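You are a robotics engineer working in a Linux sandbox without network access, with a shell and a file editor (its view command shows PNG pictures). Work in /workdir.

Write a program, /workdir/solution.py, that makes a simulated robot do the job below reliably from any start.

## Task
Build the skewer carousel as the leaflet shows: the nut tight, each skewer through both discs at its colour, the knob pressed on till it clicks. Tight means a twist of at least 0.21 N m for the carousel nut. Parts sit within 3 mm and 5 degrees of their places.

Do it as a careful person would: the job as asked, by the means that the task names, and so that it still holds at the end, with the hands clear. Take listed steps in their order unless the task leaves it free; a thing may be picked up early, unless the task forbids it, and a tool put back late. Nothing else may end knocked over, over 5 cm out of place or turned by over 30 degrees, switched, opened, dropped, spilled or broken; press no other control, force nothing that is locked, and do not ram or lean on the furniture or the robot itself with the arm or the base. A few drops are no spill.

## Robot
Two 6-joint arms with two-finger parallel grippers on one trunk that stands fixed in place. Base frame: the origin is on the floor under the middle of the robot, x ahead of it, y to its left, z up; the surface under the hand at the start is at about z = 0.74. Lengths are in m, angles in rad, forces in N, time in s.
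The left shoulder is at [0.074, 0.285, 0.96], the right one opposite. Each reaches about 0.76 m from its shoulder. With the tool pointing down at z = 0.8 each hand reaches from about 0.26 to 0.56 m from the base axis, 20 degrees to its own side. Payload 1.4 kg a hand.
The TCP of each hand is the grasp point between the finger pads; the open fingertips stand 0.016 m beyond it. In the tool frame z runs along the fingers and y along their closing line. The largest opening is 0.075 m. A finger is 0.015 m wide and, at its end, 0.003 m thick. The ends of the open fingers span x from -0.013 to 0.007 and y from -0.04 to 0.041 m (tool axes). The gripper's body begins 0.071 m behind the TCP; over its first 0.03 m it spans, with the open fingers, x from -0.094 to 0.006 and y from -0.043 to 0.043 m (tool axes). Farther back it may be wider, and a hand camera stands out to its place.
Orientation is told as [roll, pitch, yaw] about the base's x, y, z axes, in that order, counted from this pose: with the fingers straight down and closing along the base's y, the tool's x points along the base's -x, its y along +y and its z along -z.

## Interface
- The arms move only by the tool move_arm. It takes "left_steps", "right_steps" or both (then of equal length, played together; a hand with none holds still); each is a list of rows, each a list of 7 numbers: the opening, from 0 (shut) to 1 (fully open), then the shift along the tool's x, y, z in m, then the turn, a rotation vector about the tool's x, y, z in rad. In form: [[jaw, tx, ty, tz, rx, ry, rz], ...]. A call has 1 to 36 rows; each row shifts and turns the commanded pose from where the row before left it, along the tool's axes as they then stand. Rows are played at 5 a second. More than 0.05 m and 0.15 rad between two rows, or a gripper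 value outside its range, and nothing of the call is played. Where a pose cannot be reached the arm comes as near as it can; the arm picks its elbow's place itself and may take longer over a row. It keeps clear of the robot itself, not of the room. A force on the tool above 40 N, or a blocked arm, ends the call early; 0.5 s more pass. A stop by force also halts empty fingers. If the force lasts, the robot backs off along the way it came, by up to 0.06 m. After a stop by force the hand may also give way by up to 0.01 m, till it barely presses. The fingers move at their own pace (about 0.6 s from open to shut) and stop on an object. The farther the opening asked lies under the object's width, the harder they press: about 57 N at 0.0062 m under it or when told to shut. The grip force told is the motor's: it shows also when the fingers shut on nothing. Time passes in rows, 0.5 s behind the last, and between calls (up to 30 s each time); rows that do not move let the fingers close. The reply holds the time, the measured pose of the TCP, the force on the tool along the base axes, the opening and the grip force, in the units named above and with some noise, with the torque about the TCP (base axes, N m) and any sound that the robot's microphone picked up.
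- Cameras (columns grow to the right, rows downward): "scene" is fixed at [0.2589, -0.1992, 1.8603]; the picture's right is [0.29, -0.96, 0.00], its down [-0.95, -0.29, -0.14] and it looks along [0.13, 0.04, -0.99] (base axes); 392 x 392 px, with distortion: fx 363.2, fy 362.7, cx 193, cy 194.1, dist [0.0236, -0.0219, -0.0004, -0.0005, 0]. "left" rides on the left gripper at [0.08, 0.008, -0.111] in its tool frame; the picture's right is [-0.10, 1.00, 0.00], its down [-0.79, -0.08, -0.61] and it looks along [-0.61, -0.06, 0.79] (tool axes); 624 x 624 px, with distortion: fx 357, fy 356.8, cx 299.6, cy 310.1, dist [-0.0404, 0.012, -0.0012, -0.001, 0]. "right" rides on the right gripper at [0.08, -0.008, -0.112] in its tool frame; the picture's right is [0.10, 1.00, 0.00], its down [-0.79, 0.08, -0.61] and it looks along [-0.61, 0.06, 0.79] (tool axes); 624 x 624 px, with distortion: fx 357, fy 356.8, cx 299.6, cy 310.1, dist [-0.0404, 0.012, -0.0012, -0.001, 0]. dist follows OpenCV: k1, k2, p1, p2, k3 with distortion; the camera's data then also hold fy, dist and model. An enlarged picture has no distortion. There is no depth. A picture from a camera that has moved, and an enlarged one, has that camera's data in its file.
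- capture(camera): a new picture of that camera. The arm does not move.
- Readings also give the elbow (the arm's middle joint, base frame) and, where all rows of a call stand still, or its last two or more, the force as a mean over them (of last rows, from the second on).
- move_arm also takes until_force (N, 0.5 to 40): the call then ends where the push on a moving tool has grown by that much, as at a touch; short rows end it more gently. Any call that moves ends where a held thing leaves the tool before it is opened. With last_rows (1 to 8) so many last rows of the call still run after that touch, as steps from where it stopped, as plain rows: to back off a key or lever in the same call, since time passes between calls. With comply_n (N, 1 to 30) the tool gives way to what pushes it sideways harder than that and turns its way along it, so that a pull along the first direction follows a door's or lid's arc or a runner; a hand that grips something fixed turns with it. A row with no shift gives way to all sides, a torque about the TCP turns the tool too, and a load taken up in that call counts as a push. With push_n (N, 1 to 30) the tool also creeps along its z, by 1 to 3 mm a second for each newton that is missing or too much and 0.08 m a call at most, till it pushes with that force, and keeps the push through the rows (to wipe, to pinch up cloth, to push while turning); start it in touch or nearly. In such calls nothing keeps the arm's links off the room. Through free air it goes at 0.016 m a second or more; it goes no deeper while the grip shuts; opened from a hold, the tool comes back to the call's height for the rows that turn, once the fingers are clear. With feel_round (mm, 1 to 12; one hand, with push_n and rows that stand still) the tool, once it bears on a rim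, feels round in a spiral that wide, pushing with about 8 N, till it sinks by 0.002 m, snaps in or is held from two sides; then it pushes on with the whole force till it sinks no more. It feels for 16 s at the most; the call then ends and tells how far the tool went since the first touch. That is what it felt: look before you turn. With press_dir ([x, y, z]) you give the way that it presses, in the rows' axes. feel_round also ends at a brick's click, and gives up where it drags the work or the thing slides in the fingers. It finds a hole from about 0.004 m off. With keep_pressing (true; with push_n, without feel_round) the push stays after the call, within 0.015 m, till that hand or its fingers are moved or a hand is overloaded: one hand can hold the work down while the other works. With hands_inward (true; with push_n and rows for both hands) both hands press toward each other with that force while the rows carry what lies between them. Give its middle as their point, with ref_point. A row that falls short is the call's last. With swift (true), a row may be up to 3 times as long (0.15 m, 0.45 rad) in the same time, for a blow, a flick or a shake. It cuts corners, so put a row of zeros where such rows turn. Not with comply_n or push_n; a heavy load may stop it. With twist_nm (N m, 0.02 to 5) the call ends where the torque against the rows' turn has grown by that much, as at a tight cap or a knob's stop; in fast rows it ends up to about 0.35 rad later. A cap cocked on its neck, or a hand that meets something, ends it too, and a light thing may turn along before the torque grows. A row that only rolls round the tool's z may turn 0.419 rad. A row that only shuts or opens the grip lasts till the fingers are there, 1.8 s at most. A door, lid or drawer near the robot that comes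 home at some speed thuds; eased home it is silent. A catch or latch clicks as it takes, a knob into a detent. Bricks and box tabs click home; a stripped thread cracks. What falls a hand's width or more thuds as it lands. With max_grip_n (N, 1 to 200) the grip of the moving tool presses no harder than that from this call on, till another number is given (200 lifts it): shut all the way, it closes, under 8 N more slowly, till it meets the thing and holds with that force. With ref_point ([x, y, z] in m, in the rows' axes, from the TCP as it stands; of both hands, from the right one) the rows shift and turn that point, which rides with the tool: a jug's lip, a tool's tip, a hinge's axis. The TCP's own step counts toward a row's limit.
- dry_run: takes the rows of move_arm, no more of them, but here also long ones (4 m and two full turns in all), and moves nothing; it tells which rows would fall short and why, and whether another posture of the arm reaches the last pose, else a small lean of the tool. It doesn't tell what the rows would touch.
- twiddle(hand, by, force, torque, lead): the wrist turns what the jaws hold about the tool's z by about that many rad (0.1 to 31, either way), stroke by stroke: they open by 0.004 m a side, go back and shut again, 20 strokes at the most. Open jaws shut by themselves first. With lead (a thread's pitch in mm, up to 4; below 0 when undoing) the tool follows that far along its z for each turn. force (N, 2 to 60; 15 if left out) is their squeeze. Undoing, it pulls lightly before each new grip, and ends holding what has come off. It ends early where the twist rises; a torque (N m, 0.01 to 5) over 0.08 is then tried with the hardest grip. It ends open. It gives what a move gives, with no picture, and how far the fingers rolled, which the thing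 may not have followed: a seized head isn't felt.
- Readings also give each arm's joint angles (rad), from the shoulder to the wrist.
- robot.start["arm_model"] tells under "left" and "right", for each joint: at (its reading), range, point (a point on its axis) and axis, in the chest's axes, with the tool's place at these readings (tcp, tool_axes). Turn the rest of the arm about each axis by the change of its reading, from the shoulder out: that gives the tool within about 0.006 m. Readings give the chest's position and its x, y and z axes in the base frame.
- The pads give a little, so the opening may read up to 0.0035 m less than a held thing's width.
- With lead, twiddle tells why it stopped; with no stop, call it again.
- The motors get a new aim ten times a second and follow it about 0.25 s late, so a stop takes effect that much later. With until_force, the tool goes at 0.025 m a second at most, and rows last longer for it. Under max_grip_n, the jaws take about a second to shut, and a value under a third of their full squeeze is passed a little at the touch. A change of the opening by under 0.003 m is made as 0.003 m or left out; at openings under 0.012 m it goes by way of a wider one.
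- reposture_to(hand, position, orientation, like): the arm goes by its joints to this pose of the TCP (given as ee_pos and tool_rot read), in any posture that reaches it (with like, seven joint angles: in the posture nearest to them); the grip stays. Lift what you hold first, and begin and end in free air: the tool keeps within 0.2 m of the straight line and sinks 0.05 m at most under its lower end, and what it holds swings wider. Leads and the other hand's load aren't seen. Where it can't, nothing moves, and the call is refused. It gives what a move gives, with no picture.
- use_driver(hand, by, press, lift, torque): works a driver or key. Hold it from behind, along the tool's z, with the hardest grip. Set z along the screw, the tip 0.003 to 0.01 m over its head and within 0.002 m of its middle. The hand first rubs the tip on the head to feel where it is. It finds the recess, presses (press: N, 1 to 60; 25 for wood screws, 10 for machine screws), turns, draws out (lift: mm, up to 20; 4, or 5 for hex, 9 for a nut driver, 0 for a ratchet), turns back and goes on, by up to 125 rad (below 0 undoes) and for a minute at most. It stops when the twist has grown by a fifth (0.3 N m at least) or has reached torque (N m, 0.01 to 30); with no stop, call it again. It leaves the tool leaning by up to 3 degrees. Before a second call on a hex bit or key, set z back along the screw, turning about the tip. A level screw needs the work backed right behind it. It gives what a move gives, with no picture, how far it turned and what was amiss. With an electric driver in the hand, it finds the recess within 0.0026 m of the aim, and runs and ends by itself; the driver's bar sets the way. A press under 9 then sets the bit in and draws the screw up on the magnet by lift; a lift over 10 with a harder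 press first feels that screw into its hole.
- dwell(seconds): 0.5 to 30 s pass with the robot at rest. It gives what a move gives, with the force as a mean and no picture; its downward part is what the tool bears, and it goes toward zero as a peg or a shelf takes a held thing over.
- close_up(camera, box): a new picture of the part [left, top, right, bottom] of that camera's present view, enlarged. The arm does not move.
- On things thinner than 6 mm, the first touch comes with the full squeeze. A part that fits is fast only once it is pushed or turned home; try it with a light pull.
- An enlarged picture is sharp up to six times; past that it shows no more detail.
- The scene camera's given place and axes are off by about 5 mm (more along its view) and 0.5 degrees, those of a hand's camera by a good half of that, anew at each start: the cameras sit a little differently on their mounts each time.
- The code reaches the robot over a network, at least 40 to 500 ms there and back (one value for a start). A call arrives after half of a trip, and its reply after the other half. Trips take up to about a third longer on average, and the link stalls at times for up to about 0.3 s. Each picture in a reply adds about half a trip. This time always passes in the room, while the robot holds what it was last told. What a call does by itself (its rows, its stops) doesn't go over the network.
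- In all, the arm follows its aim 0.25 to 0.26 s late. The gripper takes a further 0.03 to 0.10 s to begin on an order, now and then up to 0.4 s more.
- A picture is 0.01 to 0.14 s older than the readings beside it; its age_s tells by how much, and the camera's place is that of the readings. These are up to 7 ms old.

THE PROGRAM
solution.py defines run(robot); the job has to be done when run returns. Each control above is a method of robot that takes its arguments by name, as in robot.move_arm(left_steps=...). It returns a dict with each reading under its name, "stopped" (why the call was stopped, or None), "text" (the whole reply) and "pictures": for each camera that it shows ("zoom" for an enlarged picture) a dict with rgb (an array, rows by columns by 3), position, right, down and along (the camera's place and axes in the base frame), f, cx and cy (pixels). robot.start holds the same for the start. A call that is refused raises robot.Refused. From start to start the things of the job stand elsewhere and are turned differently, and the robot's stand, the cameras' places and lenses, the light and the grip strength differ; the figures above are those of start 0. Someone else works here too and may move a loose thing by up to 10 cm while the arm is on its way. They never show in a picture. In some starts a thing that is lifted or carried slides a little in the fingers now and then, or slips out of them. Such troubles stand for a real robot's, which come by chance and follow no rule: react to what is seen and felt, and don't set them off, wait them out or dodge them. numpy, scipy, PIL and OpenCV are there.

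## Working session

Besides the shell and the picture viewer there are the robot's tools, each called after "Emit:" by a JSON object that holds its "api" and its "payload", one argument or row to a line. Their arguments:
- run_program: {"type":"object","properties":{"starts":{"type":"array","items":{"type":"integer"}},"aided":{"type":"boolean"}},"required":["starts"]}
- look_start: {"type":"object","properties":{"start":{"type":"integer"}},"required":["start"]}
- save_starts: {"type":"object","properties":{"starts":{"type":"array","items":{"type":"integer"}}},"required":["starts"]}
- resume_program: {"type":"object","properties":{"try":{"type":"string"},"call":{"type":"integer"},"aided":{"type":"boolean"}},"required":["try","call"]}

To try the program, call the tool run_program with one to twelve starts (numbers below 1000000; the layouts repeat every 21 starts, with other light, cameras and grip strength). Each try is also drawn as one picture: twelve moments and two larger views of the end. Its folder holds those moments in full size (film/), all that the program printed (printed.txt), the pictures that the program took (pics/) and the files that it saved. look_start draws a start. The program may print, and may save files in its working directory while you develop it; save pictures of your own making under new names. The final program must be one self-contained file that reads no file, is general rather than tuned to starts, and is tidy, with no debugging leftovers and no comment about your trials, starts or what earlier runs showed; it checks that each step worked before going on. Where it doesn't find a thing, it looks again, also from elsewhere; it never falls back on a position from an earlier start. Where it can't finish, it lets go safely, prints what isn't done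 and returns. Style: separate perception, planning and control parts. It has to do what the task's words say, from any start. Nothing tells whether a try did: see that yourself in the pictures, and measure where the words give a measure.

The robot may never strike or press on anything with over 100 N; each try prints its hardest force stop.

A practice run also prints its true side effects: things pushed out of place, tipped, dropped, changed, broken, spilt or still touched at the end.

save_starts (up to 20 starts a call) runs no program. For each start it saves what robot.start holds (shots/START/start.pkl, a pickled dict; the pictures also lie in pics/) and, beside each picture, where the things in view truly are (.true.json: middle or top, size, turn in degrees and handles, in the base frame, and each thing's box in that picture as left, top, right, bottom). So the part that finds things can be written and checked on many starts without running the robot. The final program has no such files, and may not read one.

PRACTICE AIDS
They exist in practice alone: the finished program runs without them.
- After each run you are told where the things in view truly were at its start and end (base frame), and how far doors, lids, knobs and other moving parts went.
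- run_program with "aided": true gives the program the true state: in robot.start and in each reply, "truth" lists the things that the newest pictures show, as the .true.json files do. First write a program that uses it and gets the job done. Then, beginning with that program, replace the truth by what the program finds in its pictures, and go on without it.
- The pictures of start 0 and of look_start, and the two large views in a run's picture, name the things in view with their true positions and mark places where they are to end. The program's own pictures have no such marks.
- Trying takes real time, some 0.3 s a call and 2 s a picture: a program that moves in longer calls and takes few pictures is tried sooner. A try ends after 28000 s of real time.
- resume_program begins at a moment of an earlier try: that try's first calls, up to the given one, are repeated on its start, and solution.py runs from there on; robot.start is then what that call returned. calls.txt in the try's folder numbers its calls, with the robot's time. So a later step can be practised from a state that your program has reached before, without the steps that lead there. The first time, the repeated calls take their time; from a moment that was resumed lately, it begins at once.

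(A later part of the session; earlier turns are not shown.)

```bash
cd /workdir; cat src/i_hand.py src/k_handling.py
```

```text
# ======================================================================================
# Control: one hand
# ======================================================================================

class Trouble(Exception):
    """A step did not go as planned."""


class Hand:
    """Moves one arm to true poses, allowing for what its readings miss."""

    PLAY = 0.0025

    def __init__(self, robot, side, world):
        self.robot, self.side = robot, side
        self.calibration, self.planner = world.calibrations[side], Planner(world, side)
        self.linkage = self.calibration.linkage
        self.reply, self.sense = robot.start, np.zeros(6)
        self.command = self.read_joints
        self.opening = min(self.reading('finger_gap'), FULL_OPENING)
        self.load = self.hold = self.partner = None
        self.heard = ''

    def reading(self, name):
        return self.reply[self.side + '_' + name]

    @property
    def read_joints(self):
        return self.linkage.joints(read_pose(self.reply, self.side))

    @property
    def joints(self):
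        q = self.read_joints
        return q + self.calibration.correction(q, self.sense)

    @property
    def pose(self):
        return self.linkage.tool(self.joints)

    @property
    def camera(self):
        return self.pose @ self.calibration.lens

    def solids(self):
        load = [] if self.load is None else [(self.load, self.pose @ self.hold)]
        return arm_solids(self.linkage, self.joints, self.reading('finger_gap')) + load

    def grips(self, part):
        return -3.5 * MM < self.reading('finger_gap') - 2 * part.band[0] < 1.5 * MM

    def send(self, commands, **options):
        """Plays commanded joint angles as rows; tells why the robot stopped, if it did."""
        jaw = float(np.clip(self.opening / FULL_OPENING, 0, 1))
        dense, last = [], self.command
        for q in commands:
            d = difference(*self.linkage.tool(np.array([last, q])))
            dense += list(np.linspace(last, q, 2 + int(max(norm(d[:3]) / 0.045, norm(d[3:]) / 0.14)))[1:])
            last = q
        for first in range(0, len(dense), 36):
            path = np.array([self.command] + dense[first:first + 36])
            poses, before = self.linkage.tool(path), self.read_joints
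            rows = [[jaw, *difference(a, b).tolist()] for a, b in zip(poses, poses[1:])]
            self.reply = self.robot.move_arm(**{self.side + '_steps': rows}, **options)
            self.heard += str(self.reply.get('heard') or '')
            stopped = self.reply['stopped'] or ('out of reach' if 'hand out of reach' in self.reply['text'] else None)
            passed = [] if stopped else list(path[1:-1] + before - path[0])
            for step in np.diff([before] + passed + [self.read_joints], axis=0):
                self.sense = np.clip(self.sense + step / self.PLAY, -1, 1)
            self.command = self.nearest(path) if stopped else path[-1]
            if stopped:
                return stopped
        return None

    def nearest(self, path):
        """Where the command lies after a stop: as far along its path as the arm got, or at the arm itself."""
        if 'now the measured one' in self.reply['text']:
            return self.read_joints
        q = np.concatenate([np.linspace(a, b, 20) for a, b in zip(path, path[1:])])
        poses, now = self.linkage.tool(q), read_pose(self.reply, self.side)
        return q[np.argmin(np.hypot(gap(poses, now), 0.05 * norm(poses[:, :3, :3] - now[:3, :3], axis=(1, 2))))]

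    def follow(self, path, keep=True, **options):
        """Moves along true joint angles. With keep, the present lead of the command over the arm stays."""
        lead, sense, last, commands = self.command - self.read_joints, self.sense, self.joints, []
        for k, q in enumerate(path):
            sense, last = np.clip(sense + (q - last) / self.PLAY, -1, 1), q
            share = 1 if keep else 1 - (k + 1) / len(path)
            commands.append(q - self.calibration.correction(q, sense) + share * lead)
        return self.send(commands, **options)

    def slide(self, goal, step=0.012, **options):
        """Moves the tool along a straight line; tells why the robot stopped, if it did."""
        start = self.pose
        d = difference(start, goal)
        count = 1 + int(max(norm(d[:3]) / step, norm(d[3:]) / 0.08))
        path = self.linkage.joints(np.array([blend(start, goal, (k + 1) / count) for k in range(count)]))
        if self.linkage.margin(path).min() < -0.03:
            raise Trouble('out of reach')
        return self.follow(path, **options)

    def glide(self, goal, **options):
        """A slide through free air."""
        stopped = self.slide(goal, **options)
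        if stopped:
            raise Trouble(stopped)

    def sink(self, goal, force, step=4 * MM):
        """Slides to the goal or until something holds out against that force; tells how far it stays short."""
        for _ in range(4):
            before = self.pose
            stopped = self.slide(goal, step, until_force=force)
            trace(self, 'sink', goal)  # DEBUG
            if stopped and 'as was asked' not in stopped:
                raise Trouble(stopped)
            short = (apply(goal, PAD) - apply(self.pose, PAD)) @ unit(apply(goal, PAD) - apply(before, PAD))
            if short < 1.5 * MM or gap(before, self.pose) < 1 * MM:
                break
        return short

    def rest(self):
        if gap(self.pose, self.planner.rest()) > 0.03:
            self.travel(self.planner.rest(), alone=False)

    def travel(self, goal, alone=True):
        """Goes to a pose by a free route; with alone, the other hand first gets out of the way."""
        if alone:
            self.partner.rest()
        q = self.linkage.joints(goal)
        load = None if self.load is None else apply(self.hold, self.load.points)
        opening = max(self.opening, self.reading('finger_gap'))
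        planner = self.planner.beside(self.partner.solids())
        way = planner.route(self.joints, q, opening, load) if self.linkage.margin(q) > 0 else None
        if way is None:
            raise Trouble('no free route')
        path = []
        for a, b in zip(way, way[1:]):
            share = np.linspace(0, 1, 1 + len(self.planner.leg(a, b, 0.035 if load is None else 0.025)))[1:, None]
            path += list(a + (b - a) * (share + share ** 2 * (3 - 2 * share)) / 2)
        stopped = self.follow(path, keep=False)
        trace(self, 'travel', goal)  # DEBUG
        if stopped or gap(self.pose, goal) > 0.02:
            raise Trouble(stopped or 'the arm fell short')

    def settle(self, goal, point=PAD, within=0.8 * MM, tries=4):
        """Corrects the pose until a point of the tool frame is where the goal has it."""
        for k in range(tries):
            now = self.pose
            if norm(apply(now, point) - apply(goal, point)) < within and norm(difference(now, goal)[3:]) < 0.01:
                return
            self.glide(blend(now, goal, 0.7 if k else 1.0))

    def set_jaws(self, opening, **options):
        self.opening = opening
        self.send([self.command] * 2, **options)

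    def relax(self):
        """Lets the command go to where the arm is, so that nothing is pushed."""
        self.send([self.read_joints])

    def let_go(self, opening):
        self.relax()
        self.set_jaws(opening)
        self.load = None


# ======================================================================================
# Control: taking parts, passing them on and putting them in
# ======================================================================================

class Handling:
    """Moves parts with both hands, looking and feeling at each step."""

    def __init__(self, world, eyes, hands):
        self.world, self.eyes, self.hands = world, eyes, hands
        self.origin = None

    @property
    def holder(self):
        return next((hand for hand in self.hands if hand.load is not None), None)

    def sight(self, hand, thing, slack=6 * MM, detail=()):
        """The thing's pose as this hand sees it now. One that is not there leaves the map."""
        if not self.eyes.look(hand, thing, slack, detail):
            self.world.remove(thing)
            raise Trouble(f'the {thing.part.name} is not where it was')
        return self.world.as_seen(thing)

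    def grip(self, hand, thing, grasp, in_air=False):
        """Closes a hand on a thing, and returns how the thing then sits in it."""
        def short_of(T, distance):
            return T @ grasp @ shift(z=-distance) if in_air else backed(T @ grasp, [distance])[0]

        hand.opening = jaw_room(thing.part)
        hand.travel(short_of(thing.T, HOVER), alone=not in_air)
        hand.glide(short_of(self.sight(hand, thing, 15 * MM), 25 * MM))
        seen = self.sight(hand, thing)
        hand.settle(short_of(seen, 20 * MM), within=MM)
        blocked = hand.sink(seen @ grasp, 8) > 3 * MM
        if not blocked:
            hand.settle(seen @ grasp, within=MM, tries=2)
            hold = inverse(hand.pose) @ seen
            hand.set_jaws(0)
            trace(hand, 'shut', seen @ grasp)  # DEBUG
        self.world.remove(thing)
        if blocked or not hand.grips(thing.part):
            raise Trouble(f'the fingers missed the {thing.part.name}')
        middle = apply(hold, apply(grasp, PAD)[2] * UP)
        return pose(turn_onto(hold[:3, 2], hold[:3, 2] * [1, 0, 1]), middle * [1, 0, 1]) @ pose(p=-middle) @ hold

    def lift(self, hand, least=0.0):
        """Raises the held part straight up until it is clear of what it stands in or on."""
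        heights = np.arange(0, 0.21, 0.005)
        near = self.world.distance((hand.pose @ hand.hold)[:3, 3] + heights[:, None] * UP) < 12 * MM
        hand.glide(shift(z=max(least, heights[near].max(initial=0) + 5 * MM)) @ hand.pose, step=0.008)

    def pick_up(self, things, destination):
        """Takes one of the things, if possible with a hand and grasp that can also put it in."""
        for goal in (destination, None):
            options = []
            for thing, hand in itertools.product(things, self.hands):
                if not options or min(option[1] for option in options) > 1.5:
                    options.append((*hand.planner.pick(thing, goal), hand, thing))
            grasp, cost, hand, thing = min(options, key=lambda option: option[1])
            if grasp is not None:
                break
        else:
            self.world.remove(things[0])
            raise Trouble(f'no hand can take the {destination.part.name}')
        print('pick', thing.part.name, hand.side, 'direct' if goal else 'HANDOVER', 'cost %.1f lean %.0f' % (cost, math.atan2(-grasp[2, 0], -grasp[2, 2]) / DEG), 'at', thing.T[:3, 3] / MM, 'tilt %.0f' % (tilt_of(thing.T) / DEG))  # DEBUG
        hand.hold = self.grip(hand, thing, grasp)
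        hand.load, self.origin = thing.part, hand.pose @ hand.hold
        self.lift(hand, 0.03)
        self.eyes.look_at_load(hand)
        return hand

    def aim(self, hand, destination):
        """Chooses how to turn the held part for its place; tells whether the hand can put it there."""
        for planner in (hand.planner, hand.planner.lenient()):
            costs = planner.placings(destination, inverse(hand.hold)[None])[0]
            if np.isfinite(costs.min()):
                hand.hold = hand.hold @ inverse(hand.load.turns[costs.argmin()])
                return True
        return False

    def hand_over(self, giver, destination):
        """Passes the held part to the other hand, in a grasp that suits its place."""
        taker, part = giver.partner, giver.load
        offer, grasp = taker.planner.meeting(giver.planner, part, giver.hold, destination)
        if offer is None:
            self.put_down(giver)
            raise Trouble(f'the {part.name} needs another grasp')
        giver.travel(offer)
        self.eyes.look_at_load(giver)
        thing = Thing(part, giver.pose @ giver.hold)
        self.world.things.append(thing)
        giver.load = None
        try:
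            hold = self.grip(taker, thing, grasp, in_air=True)
        finally:
            giver.load = part
            if thing in self.world.things:
                self.world.remove(thing)
        giver.let_go(jaw_room(part))
        taker.load, taker.hold = part, hold
        giver.glide(giver.pose @ shift(z=-HOVER))
        giver.rest()
        self.eyes.look_at_load(taker)
        return taker

    def put_down(self, hand):
        """Sets the held part back where it came from, or on a free spot."""
        part = hand.load
        tool = hand.planner.lenient().setting_down(part, hand.hold, self.origin)
        if tool is None:
            raise Trouble(f'there is no place for the {part.name}')
        hand.travel(shift(z=HOVER) @ tool)
        hand.settle(shift(z=HOVER - 10 * MM) @ tool, hand.hold[:3, 3])
        hand.sink(tool, 6)
        self.world.things.append(Thing(part, hand.pose @ hand.hold))
        hand.let_go(jaw_room(part))
        hand.glide(backed(hand.pose, [HOVER])[0])

    def pass_gate(self, hand, place, gate, floor, look):
        """Lowers the held part through a narrow point; where it is stopped, tries beside or turned."""
        def tool(height):
            return place @ shift(z=height) @ inverse(hand.hold)

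        hold = hand.hold
        for correction in gate.corrections(hold):
            hand.hold = hold @ correction
            above = tool(gate.height + 5 * MM)
            hand.sink(above, 10, 5 * MM)
            hand.settle(above, hand.hold[:3, 3])
            trace(hand, 'gate', above)  # DEBUG
            hand.sink(tool(max(gate.height - 10 * MM, floor)), gate.force, 2 * MM)
            if difference(place, hand.pose @ hand.hold)[2] < gate.height - 3 * MM:
                return
            print('BLOCKED at %.1f' % (difference(place, hand.pose @ hand.hold)[2] / MM))  # DEBUG
            hand.glide(above)
            hand.hold = hold
            if look and self.eyes.look_at_load(hand):
                hold = hand.hold
        raise Trouble(f'the {hand.load.name} does not go in')

    def put_in(self, hand, destination):
        """Brings the held part over its place and down as far as the hand can; it is still held then."""
        part, foot = destination.part, destination.foot
        hand.travel(foot.T @ destination.place @ shift(z=destination.hover) @ inverse(hand.hold))
        place = self.sight(hand, foot, 12 * MM, destination.detail) @ destination.place
        destination.approached = True
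        if not self.eyes.look_at_load(hand):
            raise Trouble(f'the {part.name} is not seen in the fingers')
        if np.isinf(hand.planner.lenient().placings(destination, inverse(hand.hold)[None])[0, 0]):
            raise Trouble(f'the {part.name} has slid in the fingers')
        try:
            for gate in destination.gates:
                self.pass_gate(hand, place, gate, part.seat, look=gate is destination.gates[0])
            height = hand.planner.release_height(destination, place @ inverse(hand.hold))
            hand.sink(place @ shift(z=height) @ inverse(hand.hold), 8, 5 * MM if part.square else 3 * MM)
            print('release at %.1f planned %.1f seat %.1f' % (difference(place, hand.pose @ hand.hold)[2] / MM, height / MM, part.seat / MM))  # DEBUG
        finally:
            self.world.loosen(foot, None, 2 * MM, DEG)

    def press(self, hand):
        """Pushes the held part straight down, harder and harder, until it clicks."""
        aim, before = hand.pose, hand.reading('ft_force')[2]
        hand.heard = ''
        for _ in range(20):
            stopped = hand.slide(shift(z=hand.pose[2, 3] - aim[2, 3] - 2.5 * MM) @ aim, step=1.3 * MM)
            trace(hand, 'press', aim)  # DEBUG
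            if 'click' in hand.heard:
                return
            if stopped or hand.reading('ft_force')[2] - before > 36:
                break
        raise Trouble(f'the {hand.load.name} does not click')

    def leave(self, hand, opening):
        """Opens the fingers and draws them back."""
        hand.let_go(opening)
        hand.glide(hand.pose @ RETREAT)

    def haul(self, foot, goal):
        """Slides the foot over the table by its shaft."""
        opening = 0.05 if foot.riders else 0.04
        grasp, _, hand = min(((*hand.planner.hauling(foot, goal, opening), hand) for hand in self.hands),
                             key=lambda option: option[1])
        if grasp is None:
            return
        print('haul', hand.side, foot.T[:2, 3] / MM, goal[:2, 3] / MM)  # DEBUG
        hand.opening = opening
        hand.travel(foot.T @ grasp @ RETREAT)
        seen = self.sight(hand, foot, 12 * MM)
        hand.settle(seen @ grasp @ shift(z=-0.035), within=2 * MM)
        hand.glide(seen @ grasp)
        hand.settle(seen @ grasp, within=1.5 * MM, tries=2)
        hand.set_jaws(0)
        hold = inverse(hand.pose) @ seen
        try:
            if hand.reading('finger_gap') < 6 * MM:
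                raise Trouble('the fingers missed the shaft')
            for share in (0.3, 0.6, 1.0):
                hand.glide(shift(*share * (goal - seen)[:2, 3]) @ seen @ inverse(hold), step=0.006)
                trace(hand, 'haul', shift(*share * (goal - seen)[:2, 3]) @ seen @ inverse(hold))  # DEBUG
        finally:
            T = hand.pose @ hold
            self.world.loosen(foot, upright([*T[:2, 3], TABLE], yaw_of(T)), 5 * MM, 3 * DEG)
        self.leave(hand, opening)
        self.sight(hand, foot, 12 * MM, FOOT.detail)

    def come_free(self):
        """Takes both hands off whatever they touch; a part that is still held stays in the fingers."""
        for hand in sorted(self.hands, key=lambda hand: hand.load is not None):
            hand.relax()
            if hand.load is not None and hand.grips(hand.load):
                self.lift(hand)
                continue
            if hand.load is not None or hand.opening == 0:
                hand.let_go(min(hand.reading('finger_gap') + 14 * MM, FULL_OPENING))
            if gap(hand.pose, hand.planner.rest()) > 0.03:
                ways = np.array([hand.pose @ RETREAT, backed(hand.pose, [0.04])[0], hand.pose])
                q = hand.linkage.joints(ways)
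                ways, q = ways[hand.linkage.margin(q) > -0.02], q[hand.linkage.margin(q) > -0.02]
                room = hand.planner.beside(hand.partner.solids()).room(q, hand.opening)
                hand.slide(ways[np.minimum(room, 0.01).argmax()])


class Screwing:
    """Runs the nut down its thread, stroke by stroke, and tightens it."""

    SEATED, TIGHT = 0.15, 0.3
    MOST_TURNS = 9

    def __init__(self, hand, axis, grasp, span, height):
        self.hand, self.axis, self.grasp, self.span, self.height = hand, axis, grasp, span, height
        self.idle = []

    def tool(self, angle, drop=0.0):
        return self.axis @ upright((self.height - drop) * UP, -angle) @ self.grasp

    def angle(self):
        """How far the hand has turned from the beginning of its stroke."""
        return self.span / 2 + wrap(yaw_of(self.tool(0) @ inverse(self.hand.pose)) - self.span / 2)

    def twist(self):
        """The torque about the shaft, less what the readings show while the nut runs free."""
        hand = self.hand
        lever = hand.pose[:3, 3] - self.axis[:3, 3]
        torque = hand.reading('ft_torque')[2] + np.cross(lever, hand.reading('ft_force'))[2]
        return torque - (np.median(self.idle) if self.idle else 0.0)

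    def turn(self, by, pace, **options):
        """Turns the held nut on; tells whether the twist ended that."""
        start = self.angle()
        angles = np.linspace(start, min(start + by, self.span), 2 + int(by / pace))[1:]
        poses = np.array([self.tool(a, (a - start) * PITCH / math.tau) for a in angles])
        stopped = self.hand.follow(self.hand.linkage.joints(poses), **options)
        if stopped and 'torque' not in stopped:
            raise Trouble(stopped)
        self.height = max(NUT.seat, self.height - (self.angle() - start) * PITCH / math.tau)
        trace(self.hand, 'turn %.0f h %.1f twist %.2f' % (self.angle() / DEG, self.height / MM, self.twist()), self.tool(self.angle()))  # DEBUG
        return bool(stopped)

    def take_hold(self):
        hand = self.hand
        hand.settle(self.tool(0, 0.5 * MM), within=1.2 * MM, tries=2)
        hand.set_jaws(0)
        if not hand.grips(NUT):
            raise Trouble('the fingers missed the nut')

    def swing_back(self):
        hand = self.hand
        hand.let_go(jaw_room(NUT))
        angles = np.linspace(self.angle(), 0, 2 + int(abs(self.angle()) / 0.13))[1:]
        stopped = hand.follow(hand.linkage.joints(np.array([self.tool(a) for a in angles])))
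        if stopped:
            raise Trouble(stopped)

    def run(self):
        """Returns the twist that the nut got; the hand still holds it then."""
        seated = False
        for _ in range(int(self.MOST_TURNS * math.tau / self.span)):
            self.take_hold()
            if not seated:
                pace = 0.13 if self.height > NUT.seat + 1.5 * MM else 0.07
                seated = self.turn(self.span, pace, twist_nm=self.SEATED)
                if not seated:
                    self.idle.append(self.twist() + (np.median(self.idle) if self.idle else 0.0))
            elif self.turn(min(self.span, 45 * DEG), 0.02, twist_nm=self.TIGHT):
                for _ in range(4):
                    if self.twist() < self.TIGHT:
                        self.turn(3 * DEG, 0.03)
                if self.twist() > self.TIGHT - 0.04:
                    return self.twist()
            else:
                seated = self.twist() > self.SEATED
            self.swing_back()
        raise Trouble('the nut does not get tight')
```

```bash
cd /workdir; cat src/l_job.py src/g_eyes.py
```

```text
# ======================================================================================
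# The job
# ======================================================================================

class Job:
    """The leaflet's steps; each is checked, and tried again where it went wrong."""

    ATTEMPTS = 7

    def __init__(self, robot):
        self.robot, self.world = robot, Map(robot.start)
        self.hands = left, right = [Hand(robot, side, self.world) for side in ('left', 'right')]
        left.partner, right.partner = right, left
        self.foot = Thing(FOOT, level=TABLE)
        self.eyes = Eyes(robot, self.world)
        self.scout = Scout(self.world, self.eyes, self.hands, self.foot)
        self.handling = Handling(self.world, self.eyes, self.hands)
        self.destination, self.lower_yaw, self.done = None, 0.0, 0

    def steps(self):
        return ([('find the parts', self.survey)]
                + [(f'put the {part.name} on', self.install, part) for part in STACK + [NUT]]
                + [('tighten the nut', self.tighten), ('find the holes', self.find_holes)]
                + [(f'put {part.name} {k + 1} in', self.install, part) for part in SKEWERS for k in range(4)]
                + [('press the knob on', self.install, KNOB)])

    def survey(self):
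        self.world.floor = BOARD + STUD_TOP
        for hand in self.hands:
            hand.rest()
            self.eyes.check_fingers(hand)
        self.scout.find([FOOT] + KIT)
        self.scout.need(FOOT)

    def fetch_foot(self):
        """Makes sure that the foot is in the map, and within easy reach of both arms."""
        self.scout.need(FOOT)
        if self.handling.holder is None:
            goal = handy_spot(self.world, self.foot, np.array([hand.linkage.base for hand in self.hands]))
            if goal is not None:
                self.handling.haul(self.foot, goal)

    def place_for(self, part):
        """The shaft; or, for a skewer, the farthest free hole of its colour."""
        if part not in SKEWERS:
            return np.eye(4)
        places = [skewer_place(hole, self.lower_yaw) for hole in range(SKEWERS.index(part), 8, 2)]
        free = [P for P in places if all(norm((P - T)[:2, 3]) > 0.02 for _, T in self.foot.riders)]
        return max(free, key=lambda P: (self.foot.T @ P)[0, 3])

    def inspect(self, part, place, rise, hand=None):
        """Where a part sits on the foot, as seen by this hand or else from two other sides; None if not there."""
        for bearing in ([None] if hand else []) + [-30 * DEG, 30 * DEG]:
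            if bearing is not None:
                middle = apply(self.foot.T @ place, UP * (rise + part.shape.height) / 2)
                hand = self.scout.face(middle, bearing, distance=0.24)
            self.handling.sight(hand, self.foot, 8 * MM)
            T = self.eyes.look_at_rider(hand, self.foot, part, place, min(rise, 8 * MM) if bearing is None else rise)
            if T is not None:
                return T
        return None

    def confirm(self, destination, hand=None):
        """Looks whether the part has gone to its place, and enters in the map where it is."""
        part, riders = destination.part, self.foot.riders
        home = THREAD_TOP if part is NUT else part.seat
        self.foot.set_riders(riders + [(part, destination.place @ shift(z=home))])
        try:
            T = self.inspect(part, destination.place @ shift(z=home), destination.entry - home, hand)
        finally:
            self.foot.set_riders(riders)
        destination.approached = False
        if T is None:
            raise Trouble(f'the {part.name} is not at its place')
        height = difference(destination.place, T)[2]
        if height > home + (8 if part is NUT else 2.5) * MM:
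            self.world.things.append(Thing(part, self.foot.T @ T))
            raise Trouble(f'the {part.name} sits too high')
        self.foot.set_riders(riders + [(part, destination.place @ shift(z=height if part is NUT else home))])

    def install(self, part):
        handling, hand = self.handling, None
        self.fetch_foot()
        destination = self.destination = self.destination or Destination(part, self.foot, self.place_for(part))
        if handling.holder is not None or not destination.approached:
            hand = handling.holder or handling.pick_up(self.scout.need(part), destination)
            if not handling.aim(hand, destination):
                hand = handling.hand_over(hand, destination)
                if not handling.aim(hand, destination):
                    raise Trouble(f'the {part.name} sits badly in the fingers')
            handling.put_in(hand, destination)
            if part is KNOB:
                handling.press(hand)
            handling.leave(hand, jaw_room(part))
        self.confirm(destination, hand)
        self.destination = None

    def measure_nut(self, hand=None):
        """Finds how high the nut sits."""
        T = self.inspect(NUT, shift(z=NUT.seat), THREAD_TOP + 8 * MM - NUT.seat, hand)
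        if T is None:
            raise Trouble('the nut is not seen on the shaft')
        self.foot.set_riders(self.foot.riders[:-1] + [(NUT, shift(z=T[2, 3]))])
        return T[2, 3]

    def tighten(self):
        self.fetch_foot()
        seat = self.foot.T @ shift(z=NUT.seat)
        grasp, span, cost, hand = min(((*hand.planner.sweep(seat), hand) for hand in self.hands), key=lambda o: o[2])
        if np.isinf(cost):
            raise Trouble('no hand can turn the nut')
        print('sweep', hand.side, 'span %.0f lean %.0f cost %.1f' % (span / DEG, math.atan2(-grasp[2, 0], -grasp[2, 2]) / DEG, cost))  # DEBUG
        hand.opening = jaw_room(NUT)
        hand.travel(seat @ pose(rot_z(-span / 2)) @ grasp @ RETREAT)
        seen = self.handling.sight(hand, self.foot, 8 * MM, FOOT.detail)
        T = self.eyes.look_at_rider(hand, self.foot, NUT, shift(z=NUT.seat), THREAD_TOP + 8 * MM - NUT.seat)
        screwing = Screwing(hand, seen, grasp, span, (self.foot.riders[-1][1] if T is None else T)[2, 3])
        hand.settle(screwing.tool(span / 2) @ shift(z=-0.025), within=1.5 * MM)
        hand.glide(screwing.tool(span / 2))
        try:
            screwing.swing_back()
            twist = screwing.run()
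        finally:
            self.foot.set_riders(self.foot.riders[:-1] + [(NUT, shift(z=screwing.height))])
            self.world.loosen(self.foot, None, 2 * MM, 3 * DEG)
        self.handling.leave(hand, jaw_room(NUT))
        if self.measure_nut(hand) > NUT.seat + 2.5 * MM:
            raise Trouble('the nut binds above its seat')
        print(f'The nut is tight: {twist:.2f} N m.')

    def find_holes(self):
        """Measures how the lower disc is turned against the upper one."""
        self.scout.need(FOOT)
        T = self.inspect(SILVER_DISC, shift(z=SILVER_DISC.seat), 0.0)
        self.lower_yaw = 0.0 if T is None else yaw_of(T)

    def attempt(self, name, step, *arguments):
        """Tells whether the step could be done."""
        for k in range(self.ATTEMPTS):
            try:
                if k:
                    self.handling.come_free()
                if k in (3, 5) and self.handling.holder is not None:
                    self.destination.approached = False
                    self.handling.put_down(self.handling.holder)
                step(*arguments)
                return True
            except (Trouble, self.robot.Refused) as trouble:
                print(f'Trouble at "{name}": {trouble}')
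                failed(self)  # DEBUG
        return False

    def withdraw(self):
        """Sets down what is still held and takes both hands away."""
        if self.handling.holder is not None:
            self.handling.put_down(self.handling.holder)
        for hand in sorted(self.hands, key=lambda hand: -gap(hand.pose, hand.planner.rest())):
            hand.rest()

    def run(self):
        steps = self.steps()
        while self.done < len(steps) and self.attempt(*steps[self.done]):
            self.done += 1
            progress(self, steps[self.done - 1][0])  # DEBUG
        if self.done < len(steps):
            self.attempt('come free', self.handling.come_free)
        self.attempt('withdraw', self.withdraw)
        left = [step[0] for step in steps[self.done:]]
        print('Not done: ' + '; '.join(left) if left else 'The carousel is built.')


def run(robot):
    Job(robot).run()


# ======================================================================================
# Perception: looking at things with the hands' cameras
# ======================================================================================

class Eyes:
    """Takes pictures and keeps the map up to date from them."""

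    SEEN, CONFIRMED = 0.42, 0.35

    def __init__(self, robot, world):
        self.robot, self.world = robot, world

    def picture(self, hand, points=None, slack=0.0):
        """An enlarged picture of these points (base frame), or of the camera's whole view."""
        view = hand.calibration.view
        low, high = np.zeros(2), view.size
        if points is not None:
            X = apply(inverse(hand.camera), points)
            pixels = view.project(np.vstack([X + aside for aside in ring(slack, 0, 4)]))
            low, high = np.clip([pixels.min(0), pixels.max(0)], 0, view.size)
            width = np.clip((high - low).max() + 16, view.size[0] / 6, view.size.min())
            low = np.clip((low + high - width) / 2, 0, view.size - width)
            high = low + width
        reply = self.robot.close_up(camera=hand.side, box=[int(v) for v in (*low, *high)])
        picture = Picture(reply['pictures']['zoom'])
        picture.truth = reply.get('truth', [])  # DEBUG
        picture.side, picture.sense, picture.opening = hand.side, hand.sense, hand.reading('finger_gap')
        picture.q = hand.linkage.joints(picture.camera @ inverse(hand.calibration.mount))
        picture.load = [] if hand.load is None else [(hand.load.shape, hand.hold)]
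        picture.partner = hand.partner.solids()
        return picture

    def glance(self, hand):
        """A picture of the camera's whole view, with the hand and its load masked."""
        picture = self.picture(hand)
        covers = [block.corners for block in hand_blocks(picture.opening)]
        covers += [] if hand.load is None else [apply(hand.hold, hand.load.points)]
        for corners in covers:
            pixels = picture.project(apply(inverse(hand.calibration.lens), corners)).clip(-3000, 3000)
            cv2.fillConvexPoly(picture.clear, cv2.convexHull(np.int32(pixels)), 0)
        picture.clear = cv2.erode(picture.clear, np.ones((17, 17)), borderType=cv2.BORDER_CONSTANT, borderValue=0)
        return picture

    def camera(self, picture):
        return self.world.calibrations[picture.side].camera(picture.q, picture.sense)[0]

    def screens(self, picture, shape, T, skip=None):
        """What may stand between the camera and a shape at pose T (camera frame)."""
        tool, back = inverse(self.world.calibrations[picture.side].lens), inverse(self.camera(picture))
        found = [(block, tool) for block in hand_blocks(picture.opening)]
        found += [(load, tool @ hold) for load, hold in picture.load if load is not shape]
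        sight = apply(T, UP * shape.height / 2)
        for body, P in self.world.bodies(skip) + picture.partner:
            if isinstance(body, Block):
                found += [(body, back @ P)] * bool(apply(P, body.corners)[:, 2].max() > BOARD + 0.01)
                continue
            middle = apply(back @ P, body.middle)
            nearest = sight * np.clip(middle @ sight / (sight @ sight), 0, 1)
            if norm(middle - nearest) < sum(math.hypot(s.radius, s.height / 2) for s in (shape, body.shape)):
                found.append((body.shape, back @ P))
        return found

    def fits(self, pictures, shape, poses, slack, information, skip=None, tries=3):
        """Fits of a shape near these poses (base frame), best first."""
        guesses = inverse(self.camera(pictures[0])) @ np.array(poses)
        return search_shape(pictures, shape, guesses, slack, information,
                            self.screens(pictures[0], shape, guesses[0], skip), tries)

    def share(self, picture, material, X):
        """How much of these points (camera frame) has the material's hue."""
        sample = self.world.calibrations[picture.side].view.tones(1.0).reshape(-1, 3)[::7]
        return materials(picture.tones_at(X), sample)[material].mean()

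    def check_fingers(self, hand):
        """Finds where the camera sits from the hand's own fingers."""
        shape = finger_shape(hand.reading('finger_gap'))
        picture = self.picture(hand, apply(hand.pose, np.vstack(shape.lines)))
        fit = search_shape([picture], shape, [inverse(hand.calibration.lens)], 8 * MM, spread(4 * MM, 0.4 * DEG))[0]
        if fit.score > self.SEEN:
            self.world.learn_seat(hand.side, fit)
            self.world.solve()

    def note(self, thing, picture, fit):
        thing.sightings.append(Sighting(picture, fit, thing.shape))
        self.world.solve()

    def pictures_of(self, hand, part, T, slack, detail):
        pictures = [self.picture(hand, apply(T, part.points), slack)]
        return pictures + ([self.picture(hand, apply(T, detail), slack / 2)] if len(detail) else [])

    def look(self, hand, thing, slack=6 * MM, detail=()):
        """Looks at a thing, and closer at the points of detail; tells whether it is where the map has it."""
        pictures = self.pictures_of(hand, thing.part, thing.T, slack, detail)
        fit = self.fits(pictures, thing.shape, [thing.T], slack, spread(10 * MM, 3 * DEG, 5 * DEG), thing, 2)[0]
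        debug(self, pictures, thing.shape, fit, 'look ' + thing.part.name)  # DEBUG
        if fit.score > self.CONFIRMED:
            self.note(thing, pictures[0], fit)
        return fit.score > self.CONFIRMED

    def look_at_load(self, hand):
        """Finds how the held part sits in the fingers; tells whether it was seen."""
        part, back = hand.load, inverse(hand.calibration.lens)
        pictures = self.pictures_of(hand, part, hand.pose @ hand.hold, 5 * MM, part.detail)
        screens = self.screens(pictures[0], part.shape, back @ hand.hold)
        pad = inverse(hand.hold) @ pose(p=PAD)
        firm = carry(pad).T @ np.diag(np.array([1.2 * MM, 0.6 * MM, 1.2 * MM, DEG, 2 * DEG, DEG]) ** -2) @ carry(pad)
        fit = fit_shape(pictures, part.shape, back @ hand.hold, firm, screens, (20, 12, 6, 3))
        swivels = [back @ pose(rot_y(a * DEG), PAD) @ inverse(pad) for a in (0, 4, -4, 9, -9, 16, -16, 25, -25)]
        slid = search_shape(pictures, part.shape, swivels, 10 * MM, firm / 5, screens, 4)[0]
        fit = slid if slid.score > fit.score + 0.06 else fit
        debug(self, pictures, part.shape, fit, ('slid ' if fit is slid else 'load ') + part.name, difference(hand.hold, hand.calibration.lens @ fit.T))  # DEBUG
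        if fit.score > self.CONFIRMED:
            hand.hold = hand.calibration.lens @ fit.T
        return fit.score > self.CONFIRMED

    def look_at_rider(self, hand, foot, part, place, rise):
        """The pose on the foot of a part that should be at a place or up to rise above it; None if unseen."""
        T, shape = self.world.as_seen(foot) @ place, part.shown
        points = part.points[part.points[:, 2] > shape.height - 0.065]
        picture = self.picture(hand, np.vstack([apply(P, points) for P in (T, shift(z=rise) @ T)]), 3 * MM)
        T = inverse(self.camera(picture)) @ T
        screens = [s for s in self.screens(picture, shape, T @ shift(z=rise / 2)) if s[0] is not part.shape]
        information = spread([0.7 * MM, 0.7 * MM, 3 * MM], DEG, 3 * DEG)
        fit = max((fit_shape([picture], shape, T @ shift(z=z), information, screens, (16, 10, 6, 3))
                   for z in np.arange(0, rise + MM, 2.5 * MM)), key=lambda f: f.merit)
        debug(self, [picture], shape, fit, 'rider ' + part.name, difference(T, fit.T))  # DEBUG
        return place @ inverse(T) @ fit.T if fit.score > self.CONFIRMED else None

    def recognise(self, picture, thing, poses, slack):
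        """Fits of a thing's round edges near any of these poses, best first and no two alike."""
        tilt = 4 * DEG if len(poses) == 1 else 12 * DEG
        found = []
        for fit in self.fits([picture], thing.shape.plain(), poses, slack, spread(10 * MM, tilt), thing,
                             min(24, 1 + len(poses))):
            if all(gap(fit.T, other.T) > 4 * MM or fit.T[:3, 2] @ other.T[:3, 2] < 0.99 for other in found):
                found.append(fit)
        return found

    def turned(self, thing, views):
        """Fits of the thing's whole shape, given (picture, fit of its round edges) for some views."""
        shape, marks = thing.shape, thing.shape.marks()
        views = [(picture, fit.T, self.screens(picture, shape, fit.T, thing)) for picture, fit in views]

        def match(yaw):
            return sum(fit_shape([picture], marks, T @ pose(rot_z(yaw)), spread(0.3 * MM, 0.3 * DEG, 1.5 * DEG),
                                 screens, (5,)).score for picture, T, screens in views)

        def redness(yaw):
            rings = ring(HOLE_CIRCLE + 7 * MM, 4.4 * MM + (BLACK_DISC.seat if thing.part is FOOT else 0), 4)
            return sum(self.share(picture, 'red', apply(T @ pose(rot_z(yaw)), rings)) for picture, T, _ in views)

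        yaw = max(np.arange(-45, 45, 3) * DEG, key=match) if thing.part.square else 0.0
        if any(part is BLACK_DISC for part, _ in thing.bodies()):
            yaw = max((yaw, wrap(yaw + QUARTER / 2, QUARTER)), key=redness)
        return [fit_shape([picture], shape, T @ pose(rot_z(yaw)), spread(10 * MM, 3 * DEG), screens, (6, 4, 3))
                for picture, T, screens in views]

    def believable(self, thing, views):
        """Whether the fits show a thing of the right hue that rests on something and is not yet in the map."""
        part = thing.part
        poses = [self.camera(picture) @ fit.T for picture, fit in views]
        lowest = np.mean([apply(T, part.points)[:, 2].min() for T in poses])
        hue = 1.0 if part.material in ('black', 'steel') else np.mean(
            [self.share(picture, part.material, apply(fit.T, part.flesh)) for picture, fit in views])
        print('   believe low %.0f hue %.2f apart %.1f %.1f' % ((lowest - TABLE) / MM, hue, gap(*poses) / MM, math.acos(min(1, poses[0][:3, 2] @ poses[1][:3, 2])) / DEG))  # DEBUG
        return (min(fit.score for _, fit in views) > self.SEEN and hue > 0.4 and -0.015 < lowest - TABLE < 0.035
                and self.world.distance(apply(poses[0], part.core), fixtures=False) > 2 * MM)
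```

```bash
cd /workdir; cat src/a_geometry.py src/b_arm.py src/d_parts.py
```

```text
import copy
import itertools
import math

import cv2
import numpy as np
from scipy.sparse.csgraph import dijkstra
from scipy.spatial import ConvexHull
from scipy.spatial.transform import Rotation

# ======================================================================================
# Geometry: poses are 4 x 4 matrices, lengths are metres, angles are radians
# ======================================================================================

MM = 0.001
DEG = math.pi / 180
UP = np.array([0.0, 0.0, 1.0])
FINGERS_DOWN = np.diag([-1.0, 1.0, -1.0])
norm = np.linalg.norm


def unit(v):
    v = np.asarray(v, float)
    return v / np.maximum(norm(v, axis=-1, keepdims=True), 1e-12)


def turn(vector):
    """Rotation matrix of a rotation vector."""
    return cv2.Rodrigues(np.asarray(vector, float))[0]


def turn_vector(R):
    return Rotation.from_matrix(R).as_rotvec()


def rot_x(a):
    return turn([a, 0, 0])


def rot_y(a):
    return turn([0, a, 0])


def rot_z(a):
    return turn([0, 0, a])


def turn_onto(a, b):
    """The smallest rotation that takes direction a to direction b."""
    axis = np.cross(a, b)
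    return turn(unit(axis) * math.atan2(norm(axis), np.dot(a, b)))


def pose(R=np.eye(3), p=(0, 0, 0)):
    T = np.eye(4)
    T[:3, :3], T[:3, 3] = R, p
    return T


def shift(x=0.0, y=0.0, z=0.0):
    return pose(p=(x, y, z))


def inverse(T):
    return pose(T[:3, :3].T, -T[:3, :3].T @ T[:3, 3])


def apply(T, points):
    return np.asarray(points, float) @ T[:3, :3].T + T[:3, 3]


def twist(d):
    """Pose of a small motion (shift, rotation vector)."""
    return pose(turn(d[3:]), d[:3])


def difference(A, B):
    """Shift and rotation vector that lead from pose A to pose B, in A's axes."""
    D = inverse(A) @ B
    return np.r_[D[:3, 3], turn_vector(D[:3, :3])]


def blend(A, B, share):
    return A @ twist(difference(A, B) * share)


def carry(T):
    """Matrix that tells a small motion of a frame in the axes of a pose T that rides on it."""
    A = np.kron(np.eye(2), T[:3, :3].T)
    A[:3, 3:] = T[:3, :3].T @ np.cross(np.eye(3), T[:3, 3]).T
    return A


def gap(A, B):
    """Distance between the origins of two poses."""
    return norm(A[..., :3, 3] - B[..., :3, 3], axis=-1)


def ring(radius, z, count):
    a = np.arange(count) * 2 * math.pi / count
    return np.stack([radius * np.cos(a), radius * np.sin(a), z + 0 * a], 1)


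def wrap(a, period=2 * math.pi):
    return (a + period / 2) % period - period / 2


def heading(v):
    return math.atan2(v[1], v[0])


def tilt_of(T):
    return math.acos(np.clip(T[2, 2], -1, 1))


def yaw_of(T):
    """Turn about the vertical that is left once the pose's z axis is set upright."""
    return heading((turn_onto(T[:3, 2], UP) @ T[:3, :3])[:, 0])


def upright(p, yaw=0.0):
    return pose(rot_z(yaw), p)


def tool_pose(p, yaw=0.0, lean=0.0):
    """Tool with a level closing line; the fingers lean from straight down toward the heading yaw."""
    return pose(rot_z(yaw) @ rot_y(-lean) @ FINGERS_DOWN, p)


# ======================================================================================
# The arm's kinematics
# ======================================================================================

def about(axis, angles):
    """Rotation matrices about a base axis (0, 1 or 2), one for each angle."""
    R = np.zeros(np.shape(angles) + (3, 3))
    i, j = (axis + 1) % 3, (axis + 2) % 3
    R[..., axis, axis] = 1
    R[..., i, i] = R[..., j, j] = np.cos(angles)
    R[..., j, i], R[..., i, j] = np.sin(angles), -np.sin(angles)
    return R


class Linkage:
    """Closed-form kinematics. Joints: swing, shoulder, elbow, wrist pitch, wrist swing, roll."""

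    def __init__(self, start, side):
        model = start['arm_model'][side]
        point = np.array(model['point']) + start['chest position']
        upper, fore, hinge = point[3] - point[1], point[4] - point[3], unit(model['axis'][5])
        wrist = point[5] + hinge * np.dot(point[4] - point[5], hinge)
        self.base = np.r_[point[0, :2], point[1, 2]]
        self.shoulder, self.upper, self.fore = norm(point[1] - self.base), norm(upper), norm(fore)
        self.crank = model['at'][3] - math.acos(np.dot(unit(upper), unit(fore)))
        self.neck = norm(wrist - point[4])
        self.reach = np.array(model['tool_axes']) @ (np.add(model['tcp'], start['chest position']) - wrist)
        ranges = np.array(model['range'])
        self.limits = np.array([(-2.0, 2.0), ranges[1], (self.crank + 0.2, ranges[3, 1]), ranges[4],
                                (-1.3, 1.3), ranges[6]])

    def joints(self, T):
        """Joint angles for one or many tool poses; NaN beyond the arm's length."""
        R = T[..., :3, :3]
        wrist = T[..., :3, 3] - R @ self.reach - self.base
        swing = np.arctan2(wrist[..., 1], wrist[..., 0])
        local = about(2, -swing) @ R @ FINGERS_DOWN
        pitch = np.arctan2(local[..., 0, 2], local[..., 2, 2])
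        out = np.hypot(wrist[..., 0], wrist[..., 1]) + self.neck * np.sin(pitch) - self.shoulder
        up = wrist[..., 2] + self.neck * np.cos(pitch)
        a, b, d = self.upper, self.fore, np.hypot(out, up)
        with np.errstate(invalid='ignore'):
            shoulder = np.arctan2(out, up) - np.arccos((a * a + d * d - b * b) / (2 * a * d))
            elbow = np.arccos((d * d - a * a - b * b) / (2 * a * b)) + self.crank
        return np.stack([swing, shoulder, elbow, pitch + math.pi - shoulder - elbow,
                         -np.arcsin(np.clip(local[..., 1, 2], -1, 1)),
                         np.arctan2(local[..., 1, 0], local[..., 1, 1])], -1)

    def frames(self, q):
        """Tool pose, and a point on each joint's axis with that axis, for one or many sets of angles."""
        q = np.asarray(q, float)
        plane = about(2, q[..., 0])
        shoulder = self.base + self.shoulder * plane[..., 0]
        elbow = shoulder + self.upper * (plane @ about(1, q[..., 1]))[..., 2]
        knuckle = elbow + self.fore * (plane @ about(1, q[..., 1] + q[..., 2] - self.crank))[..., 2]
        pitched = plane @ about(1, q[..., 1:4].sum(-1) - math.pi)
        wrist = knuckle - self.neck * pitched[..., 2]
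        swung = pitched @ about(0, q[..., 4])
        T = np.zeros(q.shape[:-1] + (4, 4))
        T[..., :3, :3] = swung @ about(2, q[..., 5]) @ FINGERS_DOWN
        T[..., :3, 3], T[..., 3, 3] = wrist + T[..., :3, :3] @ self.reach, 1
        points = np.stack([self.base + 0 * wrist, shoulder, elbow, knuckle, wrist, wrist], -2)
        axes = np.stack([plane[..., 2]] + 3 * [plane[..., 1]] + [pitched[..., 0], swung[..., 2]], -2)
        return T, points, axes

    def tool(self, q):
        return self.frames(q)[0]

    def margin(self, q):
        """How far the angles stay from the joints' ends; negative where they cannot be taken."""
        room = np.minimum(q - self.limits[:, 0], self.limits[:, 1] - q).min(-1)
        return np.nan_to_num(room, nan=-1.0)


# ======================================================================================
# The things of the job (millimetres; origin under the middle, square holes along x and y)
# ======================================================================================

TABLE = 0.74
BOARD = TABLE + 8 * MM
HOLE_CIRCLE = 56 * MM
QUARTER = math.pi / 2


class Part:
    """rings: (inner radius, outer radius, bottom, top) of what it is made of. band: radius, bottom and top
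    of the wall that the fingers take. seat: its height on the foot. detail: bottom and top of a slender
    stretch that is worth a picture of its own. turns: the poses in which it looks and fits the same.
    shown: as much of its shape as can be counted on to show where it stands."""

    def __init__(self, name, material, shape, rings, band, seat=0.0, detail=(), reversible=False):
        self.name, self.material, self.shape, self.seat = name, material, shape, seat * MM
        self.shown = shape
        self.rings, self.band = np.array(rings) * MM, np.array(band) * MM
        self.square, self.flat = bool(shape.lines or shape.bar), shape.radius > 0.05
        self.middle = np.array([0, 0, shape.height / 2])
        self.points = np.vstack([ring(r, z, 4 + int(400 * r)) for inner, outer, low, high in self.rings
                                 for r in np.arange(outer, inner + 0.1 * outer, -0.025)
                                 for z in np.linspace(low, high, 2 + int((high - low) / 0.015))])
        _, radius, bottom, top = max(self.rings, key=lambda row: row[1])
        self.core = UP * (bottom + top) / 2
        self.flesh = np.vstack([ring(0.6 * radius, bottom + share * (top - bottom), 8) for share in (0.25, 0.75)])
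        self.detail = np.array([p for z in detail for p in ring(12 * MM, z * MM, 4)])
        flips = [np.eye(4)] + [pose(rot_x(math.pi), 2 * self.middle)] * reversible
        self.turns = np.array([pose(rot_z(a * DEG)) @ flip for flip in flips
                               for a in range(0, 360, 90 if self.square else 15)])

    def distance(self, points):
        """Distance of points, given in the part's frame, from its surface."""
        rho, z = np.hypot(points[..., 0], points[..., 1]), points[..., 2]
        return np.min([corner_distance(np.maximum(rho - outer, inner - rho if inner else -1),
                                       np.maximum(z - top, bottom - z))
                       for inner, outer, bottom, top in self.rings], 0)


def box(xs, ys, zs):
    return Block(list(itertools.product(xs, ys, zs)))


def slab(length, width, height):
    return box((-length / 2, length / 2), (-width / 2, width / 2), (0, height))


def corner_distance(a, b):
    return np.hypot(np.maximum(a, 0), np.maximum(b, 0)) + np.minimum(np.maximum(a, b), 0)


def square(z, half=7.0):
    corners = [(half, half, z), (-half, half, z), (-half, -half, z), (half, -half, z)]
    return [(corners[i], corners[i - 1]) for i in range(4)]


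def eight_holes(z, radius):
    return [(x, y, z, radius) for x, y, _ in ring(HOLE_CIRCLE / MM, 0, 8)]


def sleeve(name, material, radius, height, seat):
    shape = Shape([(0, 0, ''), (radius, 0, 'es'), (radius, height, 'e'), (0, height, '')],
                  square(height) + square(0))
    return Part(name, material, shape, [(0, radius, 0, height)], (radius, 0, height), seat, reversible=True)


def disc(name, material, spots, seat):
    shape = Shape([(0, 0, ''), (70, 0, 'e'), (70, 4, 'e'), (16, 4, 'es'), (16, 20, 'e'), (0, 20, '')],
                  square(20), spots)
    return Part(name, material, shape, [(0, 70, 0, 4), (0, 16, 0, 20)], (16, 4, 20), seat)


def skewer(colour):
    head = [(2, 99.6, ''), (6.6, 99.6, 'e'), (7.5, 100.5, 'cs'), (7.5, 120.2, 'c'), (5.7, 122, 'e'), (0, 122, '')]
    part = Part(colour + ' skewer', colour, Shape([(0, 0, ''), (0.9, 0, 'es'), (2, 5.7, 's')] + head),
                [(0, 2, 0, 100), (0, 7.5, 100, 122)], (7.5, 100, 122), 32.4, detail=(-8, 16))
    part.shown = Shape([(0, 0, ''), (2, 0, ''), (2, 75, 's')] + head)
    return part


FOOT = Part('foot', 'black',
            Shape([(0, 0, ''), (94, 0, 'e'), (94, 8, 'e'), (90, 12, 'c'), (6.4, 12, ''), (6.4, 153.2, ''),
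                   (3.8, 160, 's'), (3.8, 188.3, ''), (2.9, 189.8, 'e'), (0, 189.8, '')],
                  bar=[(6.75, 12), (6.75, 153.2), (4.1, 159.9)]),
            [(0, 94, 0, 12), (0, 8.5, 0, 158), (0, 4, 0, 190)], (6.75, 8, 153), detail=(135, 192))
PAN = Part('drip pan', 'steel',
           Shape([(0, 0, ''), (71, 0, 'es'), (79.5, 14, ''), (83, 14, 'e'), (83, 16, 'e'), (77.8, 16, 'e'),
                  (69, 3, 'e'), (16, 3, 'es'), (16, 20, 'e'), (0, 20, '')], square(20)),
           [(0, 72, 0, 3), (70, 83, 0, 16), (0, 16, 0, 20)], (16, 3, 20), 12)
SHORT_SPACER = sleeve('short spacer', 'black', 15, 16, 32)
SILVER_DISC = disc('silver disc', 'steel', eight_holes(4, 4.25), 48)
LONG_SPACER = sleeve('long spacer', 'steel', 14, 60, 68)
BLACK_DISC = disc('black disc', 'black', eight_holes(4.4, 3.0) + eight_holes(4.4, 11.6), 128)
COLLAR = sleeve('brass collar', 'brass', 18, 14, 148)
NUT = Part('nut', 'brass',
           Shape([(0, 0, ''), (9, 0, 'es'), (9, 3, ''), (14.1, 4.4, 'c'), (14.9, 5.2, 'cs'), (14.9, 13.8, 'c'),
                  (14.1, 15, 'e'), (0, 15, '')], spots=[(0, 0, 15, 4.33), (0, 0, 0, 4.33)]),
           [(0, 9, 0, 4), (0, 15, 4, 15)], (15, 2, 15), 162)
KNOB = Part('knob', 'black',
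            Shape([(0, 0, ''), (9.6, 0, 'es'), (9.6, 7.2, 'es'), (15.35, 10, 'cs'), (16, 11, 'cs'), (16, 21, 'cs'),
                   (14.5, 23.3, 'cs'), (11.7, 24, 'c'), (0, 24, '')], spots=[(0, 0, 0, 4.3)]),
            [(0, 9.6, 0, 10), (0, 16, 10, 24)], (16, 9, 23), 177)
SKEWERS = RED_SKEWER, GREEN_SKEWER = skewer('red'), skewer('green')
STACK = [PAN, SHORT_SPACER, SILVER_DISC, LONG_SPACER, BLACK_DISC, COLLAR]
LOOK_ALIKES = [(SHORT_SPACER, KNOB), (COLLAR, NUT)]
KIT = [PAN, SILVER_DISC, BLACK_DISC, *4 * SKEWERS, LONG_SPACER, SHORT_SPACER, KNOB, COLLAR, NUT]
STUD_TOP, BAR_TOP, THREAD_TOP, PITCH = FOOT.shape.height, 154 * MM, 169 * MM, 1.25 * MM
UPPER_HOLES, LOWER_HOLES = BLACK_DISC.seat + 4.4 * MM, SILVER_DISC.seat + 4 * MM
RACK_WIDTH, RACK_HEIGHT, RACK_END = 44 * MM, 42 * MM, 32 * MM


# ======================================================================================
# The hand's own shape (millimetres, tool frame)
# ======================================================================================

FULL_OPENING = 0.075
PAD = np.array([2.0, 0.0, 11.0]) * MM
FINGER_SECTIONS = np.array([(16, -7, 2.3), (-11.5, -25.2, 7.1), (-40, -44, 19), (-62, -58, 24)])
FINGER_EDGE = 6.5
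GRIPPER_BODY = box((-0.096, 0.008), (-0.045, 0.045), (-0.058, -0.101))
WRIST_AND_CAMERA = [box((-0.08, -0.008), (-0.036, 0.036), (-0.1, -0.2)),
                    box((-0.01, 0.106), (-0.026, 0.026), (-0.103, -0.14))]


def finger_shape(opening):
    """The edges of the fingers that the hand's camera sees."""
    g, x, lines = opening / 2 / MM, FINGER_EDGE, []
    for s in (1, -1):
        outer = [(x, s * (g + t), z) for z, _, t in FINGER_SECTIONS[:3]]
        inner = [(x, s * g, 16)] + [(back, s * g, z) for z, back, _ in FINGER_SECTIONS[:3:2]]
        lines += [(inner[0], outer[0]), *zip(outer, outer[1:]), *zip(inner, inner[1:])]
    shape = Shape([(0, 0, ''), (0.01, 0, '')], lines)
    shape.radius = 0.02
    return shape


def hand_blocks(opening):
    """The fingers and the gripper's body as solids."""
    g = opening / 2 / MM
    fingers = [[(x, s * y, z + 0.5) for z, back, t in FINGER_SECTIONS for x in (FINGER_EDGE + 0.5, back - 1)
                for y in (g - 0.2, g + t + 0.5)] for s in (1, -1)]
    return [Block(np.array(corners) * MM) for corners in fingers] + [GRIPPER_BODY]


def arm_solids(linkage, q, opening):
    """Hand and forearm as (solid, pose)."""
    T, joints, _ = linkage.frames(q)
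    corners = np.array(list(itertools.product((-0.035, 0.035), repeat=3)))
    links = [Block(np.vstack([a + corners, b + corners]) - T[:3, 3]) for a, b in zip(joints[2:4], joints[3:5])]
    return [(block, T) for block in hand_blocks(opening) + WRIST_AND_CAMERA] + [(link, pose(p=T[:3, 3])) for link in links]


def hand_balls(opening):
    """Centres and radii of balls that fill the hand; those of the fingertips come first."""
    g, balls = opening / 2 / MM, []
    for z in (14.9, 10, 5, 0, -6, -13, -21, -30, -40, -52, -62):
        back, t = (np.interp(-z, -FINGER_SECTIONS[:, 0], FINGER_SECTIONS[:, i]) for i in (1, 2))
        r = min(t / 2, 7)
        for x in np.linspace(FINGER_EDGE - r, back + r, 2 + int((FINGER_EDGE - back) / (4 + 1.2 * r))):
            balls += [(x, s * y, z, r) for s in (1, -1) for y in {g + r, g + t - r}]
    balls += [(x, y, z, 8) for x in np.linspace(-87, -1, 7) for y in np.linspace(-36, 36, 6) for z in (-78, -96)]
    balls += [(-44, 0, z, 33) for z in (-115, -140)] + [(x, 0, -123, 12) for x in range(0, 80, 14)]
    balls += [(88, y, -121, 18) for y in (-8, 8)]
    balls = np.array(balls) * MM
    return balls[:, :3], balls[:, 3]
```

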